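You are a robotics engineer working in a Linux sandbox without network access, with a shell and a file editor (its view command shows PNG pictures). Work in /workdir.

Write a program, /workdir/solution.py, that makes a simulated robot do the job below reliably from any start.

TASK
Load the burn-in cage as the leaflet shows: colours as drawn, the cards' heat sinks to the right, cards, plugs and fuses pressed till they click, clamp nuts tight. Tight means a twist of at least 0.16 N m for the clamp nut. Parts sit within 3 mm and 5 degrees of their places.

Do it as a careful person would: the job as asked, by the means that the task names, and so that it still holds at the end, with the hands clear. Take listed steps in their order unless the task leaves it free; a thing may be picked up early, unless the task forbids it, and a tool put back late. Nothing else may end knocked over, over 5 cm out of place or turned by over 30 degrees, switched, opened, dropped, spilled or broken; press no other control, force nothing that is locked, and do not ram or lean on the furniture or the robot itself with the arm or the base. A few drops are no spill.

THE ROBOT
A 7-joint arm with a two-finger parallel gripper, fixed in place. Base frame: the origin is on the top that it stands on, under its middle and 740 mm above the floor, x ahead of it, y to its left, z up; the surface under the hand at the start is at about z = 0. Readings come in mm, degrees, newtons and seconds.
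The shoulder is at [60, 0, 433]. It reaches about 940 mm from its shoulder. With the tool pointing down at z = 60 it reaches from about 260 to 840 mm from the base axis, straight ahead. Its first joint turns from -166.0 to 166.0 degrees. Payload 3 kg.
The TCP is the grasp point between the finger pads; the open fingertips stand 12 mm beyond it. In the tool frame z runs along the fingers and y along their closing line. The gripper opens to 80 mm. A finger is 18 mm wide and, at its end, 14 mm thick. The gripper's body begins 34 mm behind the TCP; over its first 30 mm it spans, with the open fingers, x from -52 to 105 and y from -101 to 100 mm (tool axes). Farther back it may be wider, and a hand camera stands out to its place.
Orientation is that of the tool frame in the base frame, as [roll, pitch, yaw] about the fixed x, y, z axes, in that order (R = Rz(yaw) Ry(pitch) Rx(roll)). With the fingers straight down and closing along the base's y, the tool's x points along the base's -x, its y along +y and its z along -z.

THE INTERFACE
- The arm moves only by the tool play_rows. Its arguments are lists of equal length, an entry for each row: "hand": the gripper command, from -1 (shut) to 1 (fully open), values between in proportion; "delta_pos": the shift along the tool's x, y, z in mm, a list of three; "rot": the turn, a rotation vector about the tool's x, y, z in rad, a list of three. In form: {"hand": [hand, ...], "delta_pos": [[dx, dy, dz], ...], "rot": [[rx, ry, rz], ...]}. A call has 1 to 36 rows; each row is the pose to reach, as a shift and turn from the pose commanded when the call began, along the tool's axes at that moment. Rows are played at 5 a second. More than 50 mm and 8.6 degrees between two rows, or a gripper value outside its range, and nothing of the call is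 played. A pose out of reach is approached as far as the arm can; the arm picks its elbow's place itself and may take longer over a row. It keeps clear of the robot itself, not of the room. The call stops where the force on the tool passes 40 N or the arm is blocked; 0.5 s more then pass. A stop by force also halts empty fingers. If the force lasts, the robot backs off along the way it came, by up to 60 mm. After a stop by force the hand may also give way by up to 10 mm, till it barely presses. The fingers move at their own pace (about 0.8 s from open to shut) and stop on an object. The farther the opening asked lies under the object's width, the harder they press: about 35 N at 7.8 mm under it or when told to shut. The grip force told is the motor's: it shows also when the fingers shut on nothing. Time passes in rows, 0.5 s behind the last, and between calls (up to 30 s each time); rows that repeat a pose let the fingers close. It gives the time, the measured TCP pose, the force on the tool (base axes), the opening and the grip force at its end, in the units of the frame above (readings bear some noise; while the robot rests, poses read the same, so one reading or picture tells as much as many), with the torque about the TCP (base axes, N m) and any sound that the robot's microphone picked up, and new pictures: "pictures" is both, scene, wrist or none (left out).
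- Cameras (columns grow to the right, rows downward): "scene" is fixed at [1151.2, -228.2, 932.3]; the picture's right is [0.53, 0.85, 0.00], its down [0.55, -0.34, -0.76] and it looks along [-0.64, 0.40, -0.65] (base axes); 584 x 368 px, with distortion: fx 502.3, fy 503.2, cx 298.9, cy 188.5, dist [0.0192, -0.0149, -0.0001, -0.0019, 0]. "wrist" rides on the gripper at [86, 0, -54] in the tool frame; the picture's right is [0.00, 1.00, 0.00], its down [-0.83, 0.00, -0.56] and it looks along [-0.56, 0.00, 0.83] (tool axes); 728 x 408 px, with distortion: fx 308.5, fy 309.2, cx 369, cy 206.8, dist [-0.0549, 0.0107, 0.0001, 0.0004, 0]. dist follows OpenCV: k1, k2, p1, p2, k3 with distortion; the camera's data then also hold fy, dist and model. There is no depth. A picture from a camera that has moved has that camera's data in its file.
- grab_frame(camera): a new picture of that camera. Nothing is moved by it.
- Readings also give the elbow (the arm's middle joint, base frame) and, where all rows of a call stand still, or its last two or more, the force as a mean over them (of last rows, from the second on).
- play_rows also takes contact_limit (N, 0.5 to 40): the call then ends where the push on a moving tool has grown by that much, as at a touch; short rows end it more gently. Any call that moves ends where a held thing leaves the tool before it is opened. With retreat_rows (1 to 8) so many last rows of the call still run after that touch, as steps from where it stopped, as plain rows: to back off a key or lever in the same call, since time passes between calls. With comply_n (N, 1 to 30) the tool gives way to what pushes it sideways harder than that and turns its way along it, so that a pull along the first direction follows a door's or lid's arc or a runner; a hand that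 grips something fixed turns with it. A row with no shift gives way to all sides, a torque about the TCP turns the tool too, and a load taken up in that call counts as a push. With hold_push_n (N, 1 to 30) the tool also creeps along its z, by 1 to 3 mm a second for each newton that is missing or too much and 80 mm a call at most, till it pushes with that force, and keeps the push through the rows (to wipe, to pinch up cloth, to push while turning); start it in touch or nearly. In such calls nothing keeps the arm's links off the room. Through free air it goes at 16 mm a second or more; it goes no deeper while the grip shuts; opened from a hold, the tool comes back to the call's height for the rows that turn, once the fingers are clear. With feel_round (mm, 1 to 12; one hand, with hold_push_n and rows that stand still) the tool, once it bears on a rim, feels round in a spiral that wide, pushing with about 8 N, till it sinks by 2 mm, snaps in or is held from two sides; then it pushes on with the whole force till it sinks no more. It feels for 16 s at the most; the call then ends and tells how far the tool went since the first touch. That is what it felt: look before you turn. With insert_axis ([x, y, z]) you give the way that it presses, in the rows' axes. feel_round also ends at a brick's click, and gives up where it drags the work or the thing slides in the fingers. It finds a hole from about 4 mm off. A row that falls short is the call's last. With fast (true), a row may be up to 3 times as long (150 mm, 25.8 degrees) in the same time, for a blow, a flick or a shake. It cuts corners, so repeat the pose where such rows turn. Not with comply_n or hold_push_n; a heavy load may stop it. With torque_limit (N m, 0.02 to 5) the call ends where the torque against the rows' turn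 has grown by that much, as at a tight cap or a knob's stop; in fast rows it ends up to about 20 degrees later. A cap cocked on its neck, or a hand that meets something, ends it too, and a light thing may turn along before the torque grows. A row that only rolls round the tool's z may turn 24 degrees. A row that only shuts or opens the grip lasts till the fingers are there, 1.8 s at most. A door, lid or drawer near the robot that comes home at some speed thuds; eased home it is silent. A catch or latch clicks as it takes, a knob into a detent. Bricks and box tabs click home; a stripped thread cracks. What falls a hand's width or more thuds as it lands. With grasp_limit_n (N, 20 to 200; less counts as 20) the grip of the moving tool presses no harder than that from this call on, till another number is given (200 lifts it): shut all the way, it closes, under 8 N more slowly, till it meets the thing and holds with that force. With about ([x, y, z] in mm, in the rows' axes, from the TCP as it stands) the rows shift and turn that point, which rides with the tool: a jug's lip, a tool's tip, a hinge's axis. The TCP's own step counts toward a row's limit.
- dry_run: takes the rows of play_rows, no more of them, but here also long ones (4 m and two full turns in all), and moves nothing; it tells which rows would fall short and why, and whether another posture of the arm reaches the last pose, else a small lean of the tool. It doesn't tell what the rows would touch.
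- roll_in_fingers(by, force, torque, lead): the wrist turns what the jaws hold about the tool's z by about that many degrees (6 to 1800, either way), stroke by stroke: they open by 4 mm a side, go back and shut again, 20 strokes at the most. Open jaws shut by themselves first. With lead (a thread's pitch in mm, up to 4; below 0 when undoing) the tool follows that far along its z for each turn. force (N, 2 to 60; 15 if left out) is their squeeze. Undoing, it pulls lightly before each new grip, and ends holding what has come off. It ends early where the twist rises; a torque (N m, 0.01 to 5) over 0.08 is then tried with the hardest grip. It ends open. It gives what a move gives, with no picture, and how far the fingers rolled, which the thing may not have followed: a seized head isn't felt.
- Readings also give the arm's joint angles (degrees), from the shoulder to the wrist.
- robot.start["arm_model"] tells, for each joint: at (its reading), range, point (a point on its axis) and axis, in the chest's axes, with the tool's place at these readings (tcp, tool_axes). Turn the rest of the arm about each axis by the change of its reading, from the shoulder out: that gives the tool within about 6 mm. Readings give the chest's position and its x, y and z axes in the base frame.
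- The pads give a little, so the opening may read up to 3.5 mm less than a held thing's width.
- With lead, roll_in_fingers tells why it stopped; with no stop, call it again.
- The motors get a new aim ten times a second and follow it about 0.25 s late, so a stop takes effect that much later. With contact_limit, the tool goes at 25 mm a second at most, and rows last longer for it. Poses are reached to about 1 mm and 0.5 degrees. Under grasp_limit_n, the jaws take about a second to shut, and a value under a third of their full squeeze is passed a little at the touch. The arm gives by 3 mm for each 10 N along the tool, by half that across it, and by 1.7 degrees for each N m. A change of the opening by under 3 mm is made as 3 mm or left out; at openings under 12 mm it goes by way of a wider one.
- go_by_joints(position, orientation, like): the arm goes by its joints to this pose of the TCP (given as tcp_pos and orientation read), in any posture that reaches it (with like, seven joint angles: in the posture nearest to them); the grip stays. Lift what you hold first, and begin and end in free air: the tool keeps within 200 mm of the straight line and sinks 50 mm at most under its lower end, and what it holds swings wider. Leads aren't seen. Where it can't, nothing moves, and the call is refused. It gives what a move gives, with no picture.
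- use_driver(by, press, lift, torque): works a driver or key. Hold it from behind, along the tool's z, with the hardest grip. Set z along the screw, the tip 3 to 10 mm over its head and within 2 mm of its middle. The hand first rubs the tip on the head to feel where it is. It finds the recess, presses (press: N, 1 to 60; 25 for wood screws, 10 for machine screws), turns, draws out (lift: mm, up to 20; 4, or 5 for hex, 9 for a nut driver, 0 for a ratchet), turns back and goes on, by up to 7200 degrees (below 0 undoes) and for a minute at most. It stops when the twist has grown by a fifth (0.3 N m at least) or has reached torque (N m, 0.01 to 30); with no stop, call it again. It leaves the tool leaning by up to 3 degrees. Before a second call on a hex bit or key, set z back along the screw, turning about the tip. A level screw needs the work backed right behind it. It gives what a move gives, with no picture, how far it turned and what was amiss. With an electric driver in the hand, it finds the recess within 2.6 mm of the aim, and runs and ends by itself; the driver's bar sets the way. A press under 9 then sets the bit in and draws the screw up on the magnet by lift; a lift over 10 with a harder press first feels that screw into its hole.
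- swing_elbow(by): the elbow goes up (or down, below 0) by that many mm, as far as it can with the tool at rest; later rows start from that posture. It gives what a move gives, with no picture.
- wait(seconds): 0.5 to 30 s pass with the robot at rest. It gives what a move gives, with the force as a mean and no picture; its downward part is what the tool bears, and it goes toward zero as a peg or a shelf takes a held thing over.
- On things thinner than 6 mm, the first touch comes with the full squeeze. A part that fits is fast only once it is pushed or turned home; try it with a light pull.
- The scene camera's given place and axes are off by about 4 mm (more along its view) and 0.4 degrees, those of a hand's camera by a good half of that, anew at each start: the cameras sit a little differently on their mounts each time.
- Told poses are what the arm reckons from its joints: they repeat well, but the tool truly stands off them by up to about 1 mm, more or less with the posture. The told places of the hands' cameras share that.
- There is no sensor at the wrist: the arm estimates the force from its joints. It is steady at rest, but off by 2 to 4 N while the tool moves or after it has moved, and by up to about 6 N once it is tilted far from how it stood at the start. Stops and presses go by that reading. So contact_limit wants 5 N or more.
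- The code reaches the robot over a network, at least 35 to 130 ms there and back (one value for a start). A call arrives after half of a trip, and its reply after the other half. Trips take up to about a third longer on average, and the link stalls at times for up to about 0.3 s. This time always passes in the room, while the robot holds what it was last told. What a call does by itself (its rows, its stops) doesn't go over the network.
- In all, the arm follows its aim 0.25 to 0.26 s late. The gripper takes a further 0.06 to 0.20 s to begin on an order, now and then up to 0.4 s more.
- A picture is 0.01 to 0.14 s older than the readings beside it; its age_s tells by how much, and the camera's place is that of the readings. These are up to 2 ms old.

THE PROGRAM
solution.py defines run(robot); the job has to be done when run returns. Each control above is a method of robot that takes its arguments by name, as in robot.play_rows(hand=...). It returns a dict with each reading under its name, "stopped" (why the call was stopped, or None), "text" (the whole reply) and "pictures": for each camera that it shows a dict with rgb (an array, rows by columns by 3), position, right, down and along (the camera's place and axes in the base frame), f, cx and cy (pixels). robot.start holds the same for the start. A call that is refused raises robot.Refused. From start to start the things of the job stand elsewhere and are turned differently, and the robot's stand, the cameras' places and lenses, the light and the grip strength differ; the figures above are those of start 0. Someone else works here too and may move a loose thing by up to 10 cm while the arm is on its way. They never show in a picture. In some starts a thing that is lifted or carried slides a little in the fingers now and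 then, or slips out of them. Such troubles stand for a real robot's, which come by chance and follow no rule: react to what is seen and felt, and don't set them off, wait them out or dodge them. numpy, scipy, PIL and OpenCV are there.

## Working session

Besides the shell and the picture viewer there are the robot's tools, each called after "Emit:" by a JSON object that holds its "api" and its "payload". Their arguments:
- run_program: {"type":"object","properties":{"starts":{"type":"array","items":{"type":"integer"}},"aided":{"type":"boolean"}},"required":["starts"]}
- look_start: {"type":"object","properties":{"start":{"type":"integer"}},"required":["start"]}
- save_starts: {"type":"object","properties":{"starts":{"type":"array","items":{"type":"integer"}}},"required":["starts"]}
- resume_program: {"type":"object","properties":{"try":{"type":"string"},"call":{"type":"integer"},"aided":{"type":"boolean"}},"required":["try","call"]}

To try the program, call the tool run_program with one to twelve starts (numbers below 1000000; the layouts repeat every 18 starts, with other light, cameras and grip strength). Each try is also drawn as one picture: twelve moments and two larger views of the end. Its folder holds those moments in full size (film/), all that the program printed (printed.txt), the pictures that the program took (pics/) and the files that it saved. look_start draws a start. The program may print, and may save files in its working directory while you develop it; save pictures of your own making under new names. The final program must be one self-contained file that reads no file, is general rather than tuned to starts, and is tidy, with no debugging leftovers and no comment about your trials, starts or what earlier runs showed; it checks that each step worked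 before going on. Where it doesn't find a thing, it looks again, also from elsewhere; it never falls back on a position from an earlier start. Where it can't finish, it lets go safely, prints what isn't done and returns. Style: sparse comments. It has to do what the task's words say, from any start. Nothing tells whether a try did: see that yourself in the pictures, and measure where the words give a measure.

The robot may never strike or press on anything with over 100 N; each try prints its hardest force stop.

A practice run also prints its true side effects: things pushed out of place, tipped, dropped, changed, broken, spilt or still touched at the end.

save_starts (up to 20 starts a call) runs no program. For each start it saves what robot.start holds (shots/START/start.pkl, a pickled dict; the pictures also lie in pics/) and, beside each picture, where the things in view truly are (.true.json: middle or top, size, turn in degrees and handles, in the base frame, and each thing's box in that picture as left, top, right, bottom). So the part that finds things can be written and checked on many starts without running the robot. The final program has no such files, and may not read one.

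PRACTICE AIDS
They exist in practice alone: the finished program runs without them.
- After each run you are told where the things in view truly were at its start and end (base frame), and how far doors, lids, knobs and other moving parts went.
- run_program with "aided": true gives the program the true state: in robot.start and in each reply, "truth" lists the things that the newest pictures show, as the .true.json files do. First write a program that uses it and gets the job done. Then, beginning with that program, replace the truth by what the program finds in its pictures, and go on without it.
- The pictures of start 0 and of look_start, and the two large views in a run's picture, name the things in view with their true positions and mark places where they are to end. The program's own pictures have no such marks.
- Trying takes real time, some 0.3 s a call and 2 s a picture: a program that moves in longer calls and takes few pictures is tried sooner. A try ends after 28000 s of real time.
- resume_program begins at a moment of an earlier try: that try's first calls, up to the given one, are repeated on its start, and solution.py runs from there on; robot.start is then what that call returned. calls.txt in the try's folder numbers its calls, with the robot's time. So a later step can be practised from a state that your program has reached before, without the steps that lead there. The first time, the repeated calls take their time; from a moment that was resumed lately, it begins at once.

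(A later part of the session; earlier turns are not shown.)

Emit:
{"api": "run_program", "payload": {"starts": [18,19,20,27,29,32], "aided": true}}

```text
start 18: the program ran to its end; ended at 84 s after 47 calls; force stops 0; side effects: none; picture: runs/009_start18/film.png
truly, at the start (base frame, mm): card guide middle [-3.0, 383.0, 33.0], turned 0.0 degrees; card guide middle [-3.0, 439.0, 33.0], turned 180.0 degrees; hold-down bar middle [515.0, 357.0, 20.0], turned 0.0 degrees; red driver card middle [10.0, 305.0, 50.0], turned 0.0 degrees; red load plug middle [480.0, 215.0, 23.0], turned 0.0 degrees; blue driver card middle [-98.0, 305.0, 50.0], turned 0.0 degrees; blue load plug middle [530.0, 277.0, 23.0], turned 0.0 degrees; yellow driver card middle [46.0, 305.0, 50.0], turned 0.0 degrees; yellow load plug middle [436.0, 236.0, 16.0], turned 0.0 degrees; yellow driver card middle [-62.0, 305.0, 50.0], turned 0.0 degrees; yellow load plug middle [480.0, 277.0, 23.0], turned 0.0 degrees; red driver card middle [82.0, 305.0, 50.0], turned 0.0 degrees; red load plug middle [416.0, 282.0, 16.0], turned 19.0 degrees; blue driver card middle [-26.0, 305.0, 50.0], turned 0.0 degrees; blue load plug middle [495.0, 158.0, 8.0], turned -44.0 degrees; cartridge fuse middle [617.0, 158.0, 5.0], turned 50.0 degrees
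truly, at the end (base frame, mm): card guide middle [-3.0, 383.0, 33.0], turned 0.0 degrees; card guide middle [-3.0, 439.0, 33.0], turned 180.0 degrees; hold-down bar middle [515.0, 357.0, 20.0], turned 0.0 degrees; red driver card middle [10.0, 305.0, 50.0], turned 0.0 degrees; red load plug middle [480.0, 215.0, 23.0], turned 0.0 degrees; blue driver card middle [-98.0, 305.0, 50.0], turned 0.0 degrees; blue load plug middle [530.0, 277.0, 23.0], turned 0.0 degrees; yellow driver card middle [46.0, 305.0, 50.0], turned 0.0 degrees; yellow load plug middle [436.0, 236.0, 16.0], turned 0.0 degrees; yellow driver card middle [-62.0, 305.0, 50.0], turned 0.0 degrees; yellow load plug middle [480.0, 277.0, 23.0], turned 0.0 degrees; red driver card middle [82.0, 305.0, 50.0], turned 0.0 degrees; red load plug middle [416.0, 282.0, 16.0], turned 19.0 degrees; blue driver card middle [-26.0, 305.0, 50.0], turned 0.0 degrees; blue load plug middle [495.0, 158.0, 8.0], turned -44.0 degrees; cartridge fuse middle [617.0, 158.0, 5.0], turned 50.0 degrees
Not done: the leaflet could not be read 0
calls 47 cpu 20

start 19: the program ran to its end; ended at 75 s after 41 calls; force stops 0; side effects: none; picture: runs/009_start19/film.png
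truly, at the start (base frame, mm): card guide middle [97.0, 383.0, 33.0], turned 0.0 degrees; card guide middle [97.0, 439.0, 33.0], turned 180.0 degrees; hold-down bar middle [615.0, 357.0, 20.0], turned 0.0 degrees; red driver card middle [110.0, 305.0, 50.0], turned 0.0 degrees; red load plug middle [585.0, 191.0, 16.0], turned -130.0 degrees; blue driver card middle [2.0, 305.0, 50.0], turned 0.0 degrees; blue load plug middle [643.0, 270.0, 16.0], turned -142.0 degrees; yellow driver card middle [146.0, 305.0, 50.0], turned 0.0 degrees; yellow load plug middle [542.0, 195.0, 16.0], turned 116.0 degrees; yellow driver card middle [38.0, 305.0, 50.0], turned 0.0 degrees; yellow load plug middle [594.0, 319.0, 16.0], turned -91.0 degrees; red driver card middle [182.0, 305.0, 50.0], turned 0.0 degrees; red load plug middle [530.0, 277.0, 23.0], turned 0.0 degrees; blue driver card middle [74.0, 305.0, 50.0], turned 0.0 degrees; blue load plug middle [630.0, 215.0, 23.0], turned 0.0 degrees; cartridge fuse middle [728.0, 186.0, 13.0], turned 132.0 degrees
truly, at the end (base frame, mm): card guide middle [97.0, 383.0, 33.0], turned 0.0 degrees; card guide middle [97.0, 439.0, 33.0], turned 180.0 degrees; hold-down bar middle [615.0, 357.0, 20.0], turned 0.0 degrees; red driver card middle [110.0, 305.0, 50.0], turned 0.0 degrees; red load plug middle [585.0, 191.0, 16.0], turned -130.0 degrees; blue driver card middle [2.0, 305.0, 50.0], turned 0.0 degrees; blue load plug middle [643.0, 270.0, 16.0], turned -142.0 degrees; yellow driver card middle [146.0, 305.0, 50.0], turned 0.0 degrees; yellow load plug middle [542.0, 195.0, 16.0], turned 116.0 degrees; yellow driver card middle [38.0, 305.0, 50.0], turned 0.0 degrees; yellow load plug middle [594.0, 319.0, 16.0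], turned -91.0 degrees; red driver card middle [182.0, 305.0, 50.0], turned 0.0 degrees; red load plug middle [530.0, 277.0, 23.0], turned 0.0 degrees; blue driver card middle [74.0, 305.0, 50.0], turned 0.0 degrees; blue load plug middle [630.0, 215.0, 23.0], turned 0.0 degrees; cartridge fuse middle [728.0, 186.0, 13.0], turned 132.0 degrees
Not done: the leaflet could not be read 0
calls 41 cpu 19

start 20: the program ran to its end; ended at 406 s after 174 calls; force stops 0; side effects: none; picture: runs/009_start20/film.png
truly, at the start (base frame, mm): card guide middle [753.0, 267.0, 33.0], turned 180.0 degrees; card guide middle [753.0, 211.0, 33.0], turned 0.0 degrees; hold-down bar middle [235.0, 293.0, 20.0], turned -180.0 degrees; red driver card middle [740.0, 345.0, 50.0], turned -180.0 degrees; red load plug middle [270.0, 435.0, 23.0], turned -180.0 degrees; blue driver card middle [848.0, 345.0, 50.0], turned -180.0 degrees; blue load plug middle [219.0, 327.0, 16.0], turned 160.0 degrees; yellow driver card middle [704.0, 345.0, 50.0], turned -180.0 degrees; yellow load plug middle [307.0, 486.0, 13.0], turned 90.0 degrees; yellow driver card middle [812.0, 345.0, 50.0], turned -180.0 degrees; yellow load plug middle [251.0, 350.0, 16.0], turned 169.0 degrees; red driver card middle [668.0, 345.0, 50.0], turned -180.0 degrees; red load plug middle [317.0, 330.0, 16.0], turned 116.0 degrees; blue driver card middle [776.0, 345.0, 50.0], turned -180.0 degrees; blue load plug middle [226.0, 456.0, 16.0], turned 52.0 degrees; cartridge fuse middle [85.0, 449.0, 5.0], turned 87.0 degrees
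truly, at the end (base frame, mm): card guide middle [753.0, 267.0, 33.0], turned 180.0 degrees; card guide middle [753.0, 211.0, 33.0], turned 0.0 degrees; hold-down bar middle [235.0, 293.0, 20.0], turned 180.0 degrees; red driver card middle [740.0, 345.0, 50.0], turned 180.0 degrees; red load plug middle [575.0, 403.0, 50.0], turned 180.0 degrees; blue driver card middle [848.0, 345.0, 50.0], turned 180.0 degrees; blue load plug middle [219.0, 327.0, 16.0], turned 160.0 degrees; yellow driver card middle [704.0, 345.0, 50.0], turned 180.0 degrees; yellow load plug middle [307.0, 486.0, 13.0], turned 90.0 degrees; yellow driver card middle [812.0, 345.0, 50.0], turned 180.0 degrees; yellow load plug middle [511.0, 403.0, 50.0], turned 0.0 degrees; red driver card middle [668.0, 345.0, 50.0], turned 180.0 degrees; red load plug middle [317.0, 330.0, 16.0], turned 116.0 degrees; blue driver card middle [776.0, 345.0, 50.0], turned 180.0 degrees; blue load plug middle [543.0, 403.0, 50.0], turned 0.0 degrees; cartridge fuse middle [85.0, 449.0, 5.0], turned 87.0 degrees
subset done

calls 174 cpu 156

start 27: the program ran to its end; ended at 583 s after 147 calls; force stops 0; side effects: none; picture: runs/009_start27/film.png
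truly, at the start (base frame, mm): card guide middle [721.0, -344.0, 33.0], turned 135.0 degrees; card guide middle [682.0, -383.0, 33.0], turned -45.0 degrees; hold-down bar middle [373.0, 41.0, 20.0], turned 135.0 degrees; red driver card middle [767.0, -280.0, 50.0], turned 135.0 degrees; red load plug middle [487.0, 97.0, 16.0], turned 96.0 degrees; blue driver card middle [844.0, -356.0, 50.0], turned 135.0 degrees; blue load plug middle [419.0, 108.0, 23.0], turned 135.0 degrees; yellow driver card middle [742.0, -254.0, 50.0], turned 135.0 degrees; yellow load plug middle [523.0, 70.0, 16.0], turned 69.0 degrees; yellow driver card middle [818.0, -331.0, 50.0], turned 135.0 degrees; yellow load plug middle [455.0, 73.0, 23.0], turned 135.0 degrees; red driver card middle [717.0, -229.0, 50.0], turned 135.0 degrees; red load plug middle [490.0, 37.0, 23.0], turned 135.0 degrees; blue driver card middle [793.0, -305.0, 50.0], turned 135.0 degrees; blue load plug middle [465.0, 175.0, 16.0], turned -48.0 degrees; cartridge fuse middle [413.0, 245.0, 13.0], turned 49.0 degrees
truly, at the end (base frame, mm): card guide middle [721.0, -344.0, 33.0], turned 135.0 degrees; card guide middle [682.0, -383.0, 33.0], turned -45.0 degrees; hold-down bar middle [580.0, -119.0, 119.0], turned 135.0 degrees; red driver card middle [767.0, -280.0, 50.0], turned 135.0 degrees; red load plug middle [487.0, 97.0, 16.0], turned 95.0 degrees; blue driver card middle [844.0, -356.0, 50.0], turned 135.0 degrees; blue load plug middle [419.0, 108.0, 23.0], turned 135.0 degrees; yellow driver card middle [742.0, -254.0, 50.0], turned 135.0 degrees; yellow load plug middle [523.0, 70.0, 16.0], turned 67.0 degrees; yellow driver card middle [818.0, -331.0, 50.0], turned 135.0 degrees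; yellow load plug middle [455.0, 73.0, 23.0], turned 135.0 degrees; red driver card middle [716.0, -229.0, 50.0], turned 135.0 degrees; red load plug middle [490.0, 37.0, 23.0], turned 135.0 degrees; blue driver card middle [793.0, -305.0, 50.0], turned 135.0 degrees; blue load plug middle [465.0, 175.0, 16.0], turned -47.0 degrees; cartridge fuse middle [692.0, -73.0, 41.0], turned -45.0 degrees
subset done

calls 147 cpu 72

start 29: the program ran to its end; ended at 85 s after 46 calls; force stops 0; side effects: none; picture: runs/009_start29/film.png
truly, at the start (base frame, mm): card guide middle [269.0, 273.0, 33.0], turned -45.0 degrees; card guide middle [308.0, 313.0, 33.0], turned 135.0 degrees; hold-down bar middle [617.0, -112.0, 20.0], turned -45.0 degrees; red driver card middle [222.0, 209.0, 50.0], turned -45.0 degrees; red load plug middle [438.0, -212.0, 12.0], turned -135.0 degrees; blue driver card middle [146.0, 285.0, 50.0], turned -45.0 degrees; blue load plug middle [571.0, -179.0, 23.0], turned -45.0 degrees; yellow driver card middle [248.0, 183.0, 50.0], turned -45.0 degrees; yellow load plug middle [445.0, -151.0, 16.0], turned -8.0 degrees; yellow driver card middle [172.0, 260.0, 50.0], turned -45.0 degrees; yellow load plug middle [535.0, -143.0, 23.0], turned -45.0 degrees; red driver card middle [273.0, 158.0, 50.0], turned -45.0 degrees; red load plug middle [501.0, -76.0, 16.0], turned -87.0 degrees; blue driver card middle [197.0, 234.0, 50.0], turned -45.0 degrees; blue load plug middle [489.0, -265.0, 8.0], turned -56.0 degrees; cartridge fuse middle [646.0, -304.0, 5.0], turned 7.0 degrees
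truly, at the end (base frame, mm): card guide middle [269.0, 273.0, 33.0], turned -45.0 degrees; card guide middle [308.0, 313.0, 33.0], turned 135.0 degrees; hold-down bar middle [617.0, -112.0, 20.0], turned -45.0 degrees; red driver card middle [222.0, 209.0, 50.0], turned -45.0 degrees; red load plug middle [438.0, -212.0, 12.0], turned -135.0 degrees; blue driver card middle [146.0, 285.0, 50.0], turned -45.0 degrees; blue load plug middle [571.0, -179.0, 23.0], turned -45.0 degrees; yellow driver card middle [248.0, 183.0, 50.0], turned -45.0 degrees; yellow load plug middle [445.0, -151.0, 16.0], turned -8.0 degrees; yellow driver card middle [172.0, 260.0, 50.0], turned -45.0 degrees; yellow load plug middle [535.0, -143.0, 23.0], turned -45.0 degrees; red driver card middle [273.0, 158.0, 50.0], turned -45.0 degrees; red load plug middle [501.0, -76.0, 16.0], turned -87.0 degrees; blue driver card middle [197.0, 234.0, 50.0], turned -45.0 degrees; blue load plug middle [489.0, -265.0, 8.0], turned -56.0 degrees; cartridge fuse middle [646.0, -304.0, 5.0], turned 7.0 degrees
Not done: the leaflet could not be read 0
calls 46 cpu 20

start 32: the program ran to its end; ended at 79 s after 42 calls; force stops 0; side effects: none; picture: runs/009_start32/film.png
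truly, at the start (base frame, mm): card guide middle [703.0, 217.0, 33.0], turned -180.0 degrees; card guide middle [703.0, 161.0, 33.0], turned 0.0 degrees; hold-down bar middle [185.0, 243.0, 20.0], turned -180.0 degrees; red driver card middle [690.0, 295.0, 50.0], turned -180.0 degrees; red load plug middle [193.0, 381.0, 16.0], turned 63.0 degrees; blue driver card middle [798.0, 295.0, 50.0], turned -180.0 degrees; blue load plug middle [170.0, 323.0, 23.0], turned -180.0 degrees; yellow driver card middle [654.0, 295.0, 50.0], turned -180.0 degrees; yellow load plug middle [291.0, 372.0, 16.0], turned 77.0 degrees; yellow driver card middle [762.0, 295.0, 50.0], turned -180.0 degrees; yellow load plug middle [210.0, 300.0, 16.0], turned -166.0 degrees; red driver card middle [618.0, 295.0, 50.0], turned -180.0 degrees; red load plug middle [270.0, 323.0, 23.0], turned -180.0 degrees; blue driver card middle [726.0, 295.0, 50.0], turned -180.0 degrees; blue load plug middle [174.0, 433.0, 13.0], turned 90.0 degrees; cartridge fuse middle [143.0, 362.0, 13.0], turned 93.0 degrees
truly, at the end (base frame, mm): card guide middle [703.0, 217.0, 33.0], turned -180.0 degrees; card guide middle [703.0, 161.0, 33.0], turned 0.0 degrees; hold-down bar middle [185.0, 243.0, 20.0], turned -180.0 degrees; red driver card middle [690.0, 295.0, 50.0], turned -180.0 degrees; red load plug middle [193.0, 381.0, 16.0], turned 63.0 degrees; blue driver card middle [798.0, 295.0, 50.0], turned -180.0 degrees; blue load plug middle [170.0, 323.0, 23.0], turned -180.0 degrees; yellow driver card middle [654.0, 295.0, 50.0], turned -180.0 degrees; yellow load plug middle [291.0, 372.0, 16.0], turned 77.0 degrees; yellow driver card middle [762.0, 295.0, 50.0], turned -180.0 degrees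; yellow load plug middle [210.0, 300.0, 16.0], turned -166.0 degrees; red driver card middle [618.0, 295.0, 50.0], turned -180.0 degrees; red load plug middle [270.0, 323.0, 23.0], turned -180.0 degrees; blue driver card middle [726.0, 295.0, 50.0], turned -180.0 degrees; blue load plug middle [174.0, 433.0, 13.0], turned 90.0 degrees; cartridge fuse middle [143.0, 362.0, 13.0], turned 93.0 degrees
Not done: the leaflet could not be read 0
calls 42 cpu 20
```

```bash
cd /workdir && ls && wc -l src/*.py hook.py sub.py build.py dev.py && cat build.py sub.py hook.py dev.py
```

```text
build.py
d1.py
d2.py
dev.py
e1.py
e2.py
e3.py
e4.py
hook.py
k1.py
kits.pkl
lib0.py
m1.py
m2.py
m3.py
m4.py
mont.py
pics
runs
shots
solution.py
src
start0
sub.py
t1.py
tools.py
v
v1.py
x_arm.py
   92 src/a_geometry.py
  260 src/b_vision.py
  112 src/c_body.py
  186 src/d_kit.py
  189 src/e_arm.py
  155 src/f_find.py
  179 src/g_parts.py
  159 src/h_plan.py
  298 src/i_job.py
   74 hook.py
   13 sub.py
    7 build.py
   68 dev.py
 1792 total
import sys,glob,pickle,base64
s=''.join(open(f).read() for f in sorted(glob.glob('/workdir/src/*.py')))+open('/workdir/hook.py').read()
if len(sys.argv)>2:
    st=pickle.load(open(f'/workdir/runs/{sys.argv[1]}/states.pkl','rb'))[0][int(sys.argv[2])]
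    s+=f'_STATE,_FIRST={base64.b64encode(pickle.dumps(st))!r},{sys.argv[2]}\n'
for f in sys.argv[3:]: s+=open(f).read()
open('/workdir/solution.py','w').write(s); compile(s,'s','exec')
import os as _os
_ID = int(_os.getcwd().rsplit('start', 1)[1])
_SUB = {18: [16, 17, 18], 19: [14, 15, 16, 17, 18], 20: [8, 9, 10], 27: [14, 15, 16, 17, 18], 29: [16, 17, 18], 32: [8, 9, 10, 14]}[_ID]
_prepare = Job.prepare
def _prep(self):
    _prepare(self); self.all = self.steps
    self.steps = [self.all[k] for k in _SUB] + [s for k, s in enumerate(self.all) if k not in _SUB]
Job.prepare = _prep
_advance = Job.advance
def _adv(self, kind, seat):
    if self.done >= len(_SUB): raise SystemError('subset done')
    return _advance(self, kind, seat)
Job.advance = _adv


import pickle as _pickle, time as _time, base64 as _b64, traceback as _tb
np.set_printoptions(suppress=True, precision=2, linewidth=220)
_KINDS = {k.label: k for k in [GUIDE, FUSE, BAR, NUT, *CARDS.values(), *PLUGS.values()]}
class _Spy:
    def __init__(s, robot):
        s._r, s.Refused, s.start, s.log, s.states, s.bases = robot, robot.Refused, dict(robot.start), [], {}, {}
        if 'arm_model' not in s.start:
            s.start['arm_model'] = dict(range=[[-164.0, 164.0], [-99.0, 99.0], [-164.0, 164.0], [6.0, 174.0], [-164.0, 164.0], [-33.0, 179.0], [-209.0, 119.0]], point=[[60., 0, 0]])
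        s.log.append(('start', {}, s._lean(s.start))); s.f = open('trace.txt', 'w'); s.arm = None; s.n = _FIRST
    def _lean(s, r):
        r = dict(r); r['pictures'] = {k: {a: (cv2.imencode('.png', b)[1] if a == 'rgb' else b) for a, b in p.items()} for k, p in (r.get('pictures') or {}).items()}
        return r
    def __getattr__(s, name):
        def call(**kw):
            s.n += 1
            try: r = getattr(s._r, name)(**kw)
            except s.Refused as e:
                s.log.append((name, kw, str(e))); print(s.n, name, 'REFUSED', e, file=s.f, flush=True); raise
            s.log.append((name, kw, s._lean(r)))
            a = s.arm
            if a and r.get('pictures'): s.bases[s.n] = (len(s.log) - 1, _dump(a))
            if 'tcp_pos' in r:
                P = (a.base if a else np.eye(4)) @ tool_pose(r)
                extra = [l for l in r['text'].split('\n') if not l.startswith(('chest', 'elbow', 'joints allow', 'tcp_pos', 'orientation', 'time', 'contact_force', 'torque', 'opening', 'grip_force', 'joint angles', 'mean force', 'pictures', 'truth'))]
                opts = {k: v for k, v in kw.items() if k not in ('hand', 'delta_pos', 'rot', 'position', 'orientation', 'like')}
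                print(s.n, name[:4], f"t{r['time']:.0f}", P[:3, 3].round(1), 'F', np.round((a.base[:3, :3] if a else np.eye(3)) @ r['contact_force'], 0), 'o', r['opening'], 'q', np.round(r['joint angles']).astype(int), opts or '', '; '.join(extra)[:300], file=s.f, flush=True)
                if r.get('truth') and a and r.get('pictures') and a.parts:
                    things = r['truth']['things'] if isinstance(r['truth'], dict) and 'things' in r['truth'] else r['truth']
                    try:
                        t = min(things, key=lambda t: norm(apply(a.base, t['centre']) - P[:3, 3]))
                        print('  T', t['name'], apply(a.base, t['centre']).round(1), round(wrap(t['yaw'] + heading(a.base[:, 0]))), t['tilt'], file=s.f, flush=True)
                    except Exception as e: print('  T?', e, file=s.f)
            return r
        return call
    def note(s, *a):
        print('#', *a, file=s.f, flush=True)
def note(*a):
    if _SPY: _SPY.note(*a)
def describe(st):
    T = st.tool; return f"{T[:3,3].round().astype(int).tolist()} yaw{heading(np.cross(T[:3,1],Z)*-1):.0f} lean{np.degrees(np.arcsin(-T[2,0])):.0f}/{np.degrees(np.arcsin(T[2,1])):.0f} w{st.grip.width:.0f}+{st.opening-st.grip.width:.0f} c{st.cost:.1f}"
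def _dump(a):
    d = {k: v for k, v in vars(a).items() if k not in ('robot', 'reading', 'parts', 'held')}
    d['parts'] = [{**vars(p), 'kind': p.kind.label} for p in a.parts]
    d['held'] = a.parts.index(a.held) if a.held in a.parts else None
    return copy.deepcopy(d)
def _load(a, d):
    d = dict(d); parts = []
    for v in d.pop('parts'):
        p = Part(_KINDS[v['kind']], v['pose']); vars(p).update({**v, 'kind': p.kind}); parts.append(p)
    held = d.pop('held'); vars(a).update(d); a.parts = parts; a.held = None if held is None else parts[held]
def checkpoint(job):
    _SPY.states[_SPY.n] = dict(arm=_dump(job.arm), steps=[k.colour for k, _ in job.steps[2:14]], done=job.done)
    note('CHECKPOINT', _SPY.n, 'step', job.done)
def restore(job):
    if _STATE:
        d = _pickle.loads(_b64.b64decode(_STATE)); _load(job.arm, d['arm']); job.done = d['done']; job.steps = seats(d['steps'][:6], d['steps'][6:])
        job.arm.fixtures['cage'] = CAGE_BOXES
_SPY = None
_Arm_init = Arm.__init__
def _init(self, robot):
    _Arm_init(self, robot)
    if isinstance(robot, _Spy): robot.arm = self
Arm.__init__ = _init
_run = run
def run(robot):
    global _SPY
    _SPY = _Spy(robot); t = _time.process_time()
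    try: _run(_SPY)
    except Exception: print(_tb.format_exc()[-(900 if 'subset done' not in _tb.format_exc() else 12):])
    finally:
        _SPY.f.close(); _pickle.dump(_SPY.log, open('log.pkl', 'wb')); _pickle.dump((_SPY.states, _SPY.bases), open('states.pkl', 'wb')); print('calls', _SPY.n, 'cpu', round(_time.process_time() - t))
_STATE, _FIRST = None, 0
import glob, pickle, json, sys, time
for _f in sorted(glob.glob('/workdir/src/*.py')): exec(compile(open(_f).read(),_f,'exec'))
def load(run, frame=np.eye(4), corr=np.zeros(6)):
    out=[]
    for r in pickle.load(open(glob.glob(f'/workdir/runs/{run}*/log.pkl')[0],'rb')):
        tool=tool_pose(dict(tcp_pos=r['tcp'],orientation=r['ori']))
        out.append(View(r['pic'],inverse(frame)@View.told_pose(r['pic'])@nudge(corr),inverse(frame)@tool,r['opening']))
    return out
def draw(view,items,scale=2,crop=None,gamma=.75,wire=False):
    im=(255*(view.rgb[...,::-1]/255.)**gamma).astype(np.uint8)
    o=np.zeros(2)
    if crop is not None:
        if len(crop)==2: 
            c=np.round(view.project(np.array(crop[0],float))).astype(int); h=crop[1]
            c=np.clip(c,h,view.size-h); crop=(c[0]-h,c[1]-h,c[0]+h,c[1]+h)
        im=im[crop[1]:crop[3],crop[0]:crop[2]]; o=np.array(crop[:2])
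    im=cv2.resize(im,None,fx=scale,fy=scale,interpolation=cv2.INTER_CUBIC)
    for shape,c in items:
        if c.shape==(4,4): c=apply(c,shape.corners)
        if wire:
            P=np.concatenate([np.linspace(c[i],c[j],int(2+norm(c[i]-c[j])*1.0)) for i,j,_,_ in shape.edges])
        else:
            f=shape.outline(c,view,view.pose,2.)
            if not f: continue
            P=c[f[0]]+f[2][:,None]*(c[f[1]]-c[f[0]])+f[4]*(not wire)
        P=P[~shape.hides(c,P-(0 if wire else f[4]),view.pose[:3,3])]
        for p in (view.project(P)-o+.5)*scale-.5: cv2.circle(im,tuple(np.round(p*4).astype(int)),3,(255,0,255),-1,cv2.LINE_AA,2)
    return im
def tile(ims,cols,out='v/a.png'):
    h=max(i.shape[0] for i in ims); w=max(i.shape[1] for i in ims); rows=(len(ims)+cols-1)//cols
    M=np.zeros((rows*h,cols*w,3),np.uint8)
    for k,i in enumerate(ims): M[k//cols*h:k//cols*h+i.shape[0],k%cols*w:k%cols*w+i.shape[1]]=i
    cv2.imwrite('/workdir/'+out,M)
def tri(obs):
    A=np.zeros((3,3)); b=np.zeros(3)
    for v,uv in obs:
        d=unit(v.rays([uv])[0]); M=np.eye(3)-np.outer(d,d); A+=M; b+=M@v.pose[:3,3]
    P=np.linalg.solve(A,b)
    return P.round(1),[np.round(v.project(P)-uv,1) for v,uv in obs]
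np.set_printoptions(suppress=True,precision=2,linewidth=180)
MOUNT0=shift(86,0,-54)@twist([-26.8,-26.8,87.1])
def load2(run, frame=np.eye(4), corr=np.zeros(6), fine=False):
    out=[]
    for r in pickle.load(open(glob.glob(f'/workdir/runs/{run}*/log.pkl')[0],'rb')):
        tool=tool_pose(dict(tcp_pos=r['tcp'],orientation=r['ori']))
        if fine: tool[:3,:3]=View.told_pose(r['pic'])[:3,:3]@MOUNT0[:3,:3].T
        out.append(View(r['pic'],inverse(frame)@tool@MOUNT0@nudge(corr),inverse(frame)@tool,r['opening']))
    return out
def fat(r):
    if isinstance(r,str): return r
    r=dict(r); r['pictures']={k:{a:(cv2.imdecode(b,1) if a=='rgb' else b) for a,b in p.items()} for k,p in r['pictures'].items()}
    return r
def logof(run): return pickle.load(open(glob.glob(f'/workdir/runs/{run}/log.pkl')[0],'rb'))
def views_of(run,cal=None):
    base,mount=cal or pickle.load(open(f'/workdir/runs/{run}/cal.pkl','rb'))[:2]; out={}
    for n,(name,kw,r) in enumerate(logof(run)):
        if n and not isinstance(r,str) and 'wrist' in r['pictures'] and 'tcp_pos' in r:
            r=fat(r); T=base@tool_pose(r); out[n]=View(r['pictures']['wrist'],T@mount,T,r['opening'])
    return out
def bgr(v,g=.8): return (255*(np.clip(v.rgb[...,::-1],0,255)/255.)**g).astype(np.uint8)

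def shapefit(build,g,views,reaches=(8,6,4,3,2,2),spread=3):
    names=list(g); g0=np.array(list(g.values()),float)
    S=build(*g0); c0=S.corners; D=[(build(*(g0+e*.1)).corners-c0)*10 for e in np.eye(len(g0))]
    st=lambda x:(c0+sum(d*v for d,v in zip(D,x)),[v.pose for v in views])
    x,sh=fit(S,views,st,[spread]*len(g0),reaches)
    print({n:round(float(v),2) for n,v in zip(names,g0+x)},round(sh,2))
    return S,st(x)[0]
```

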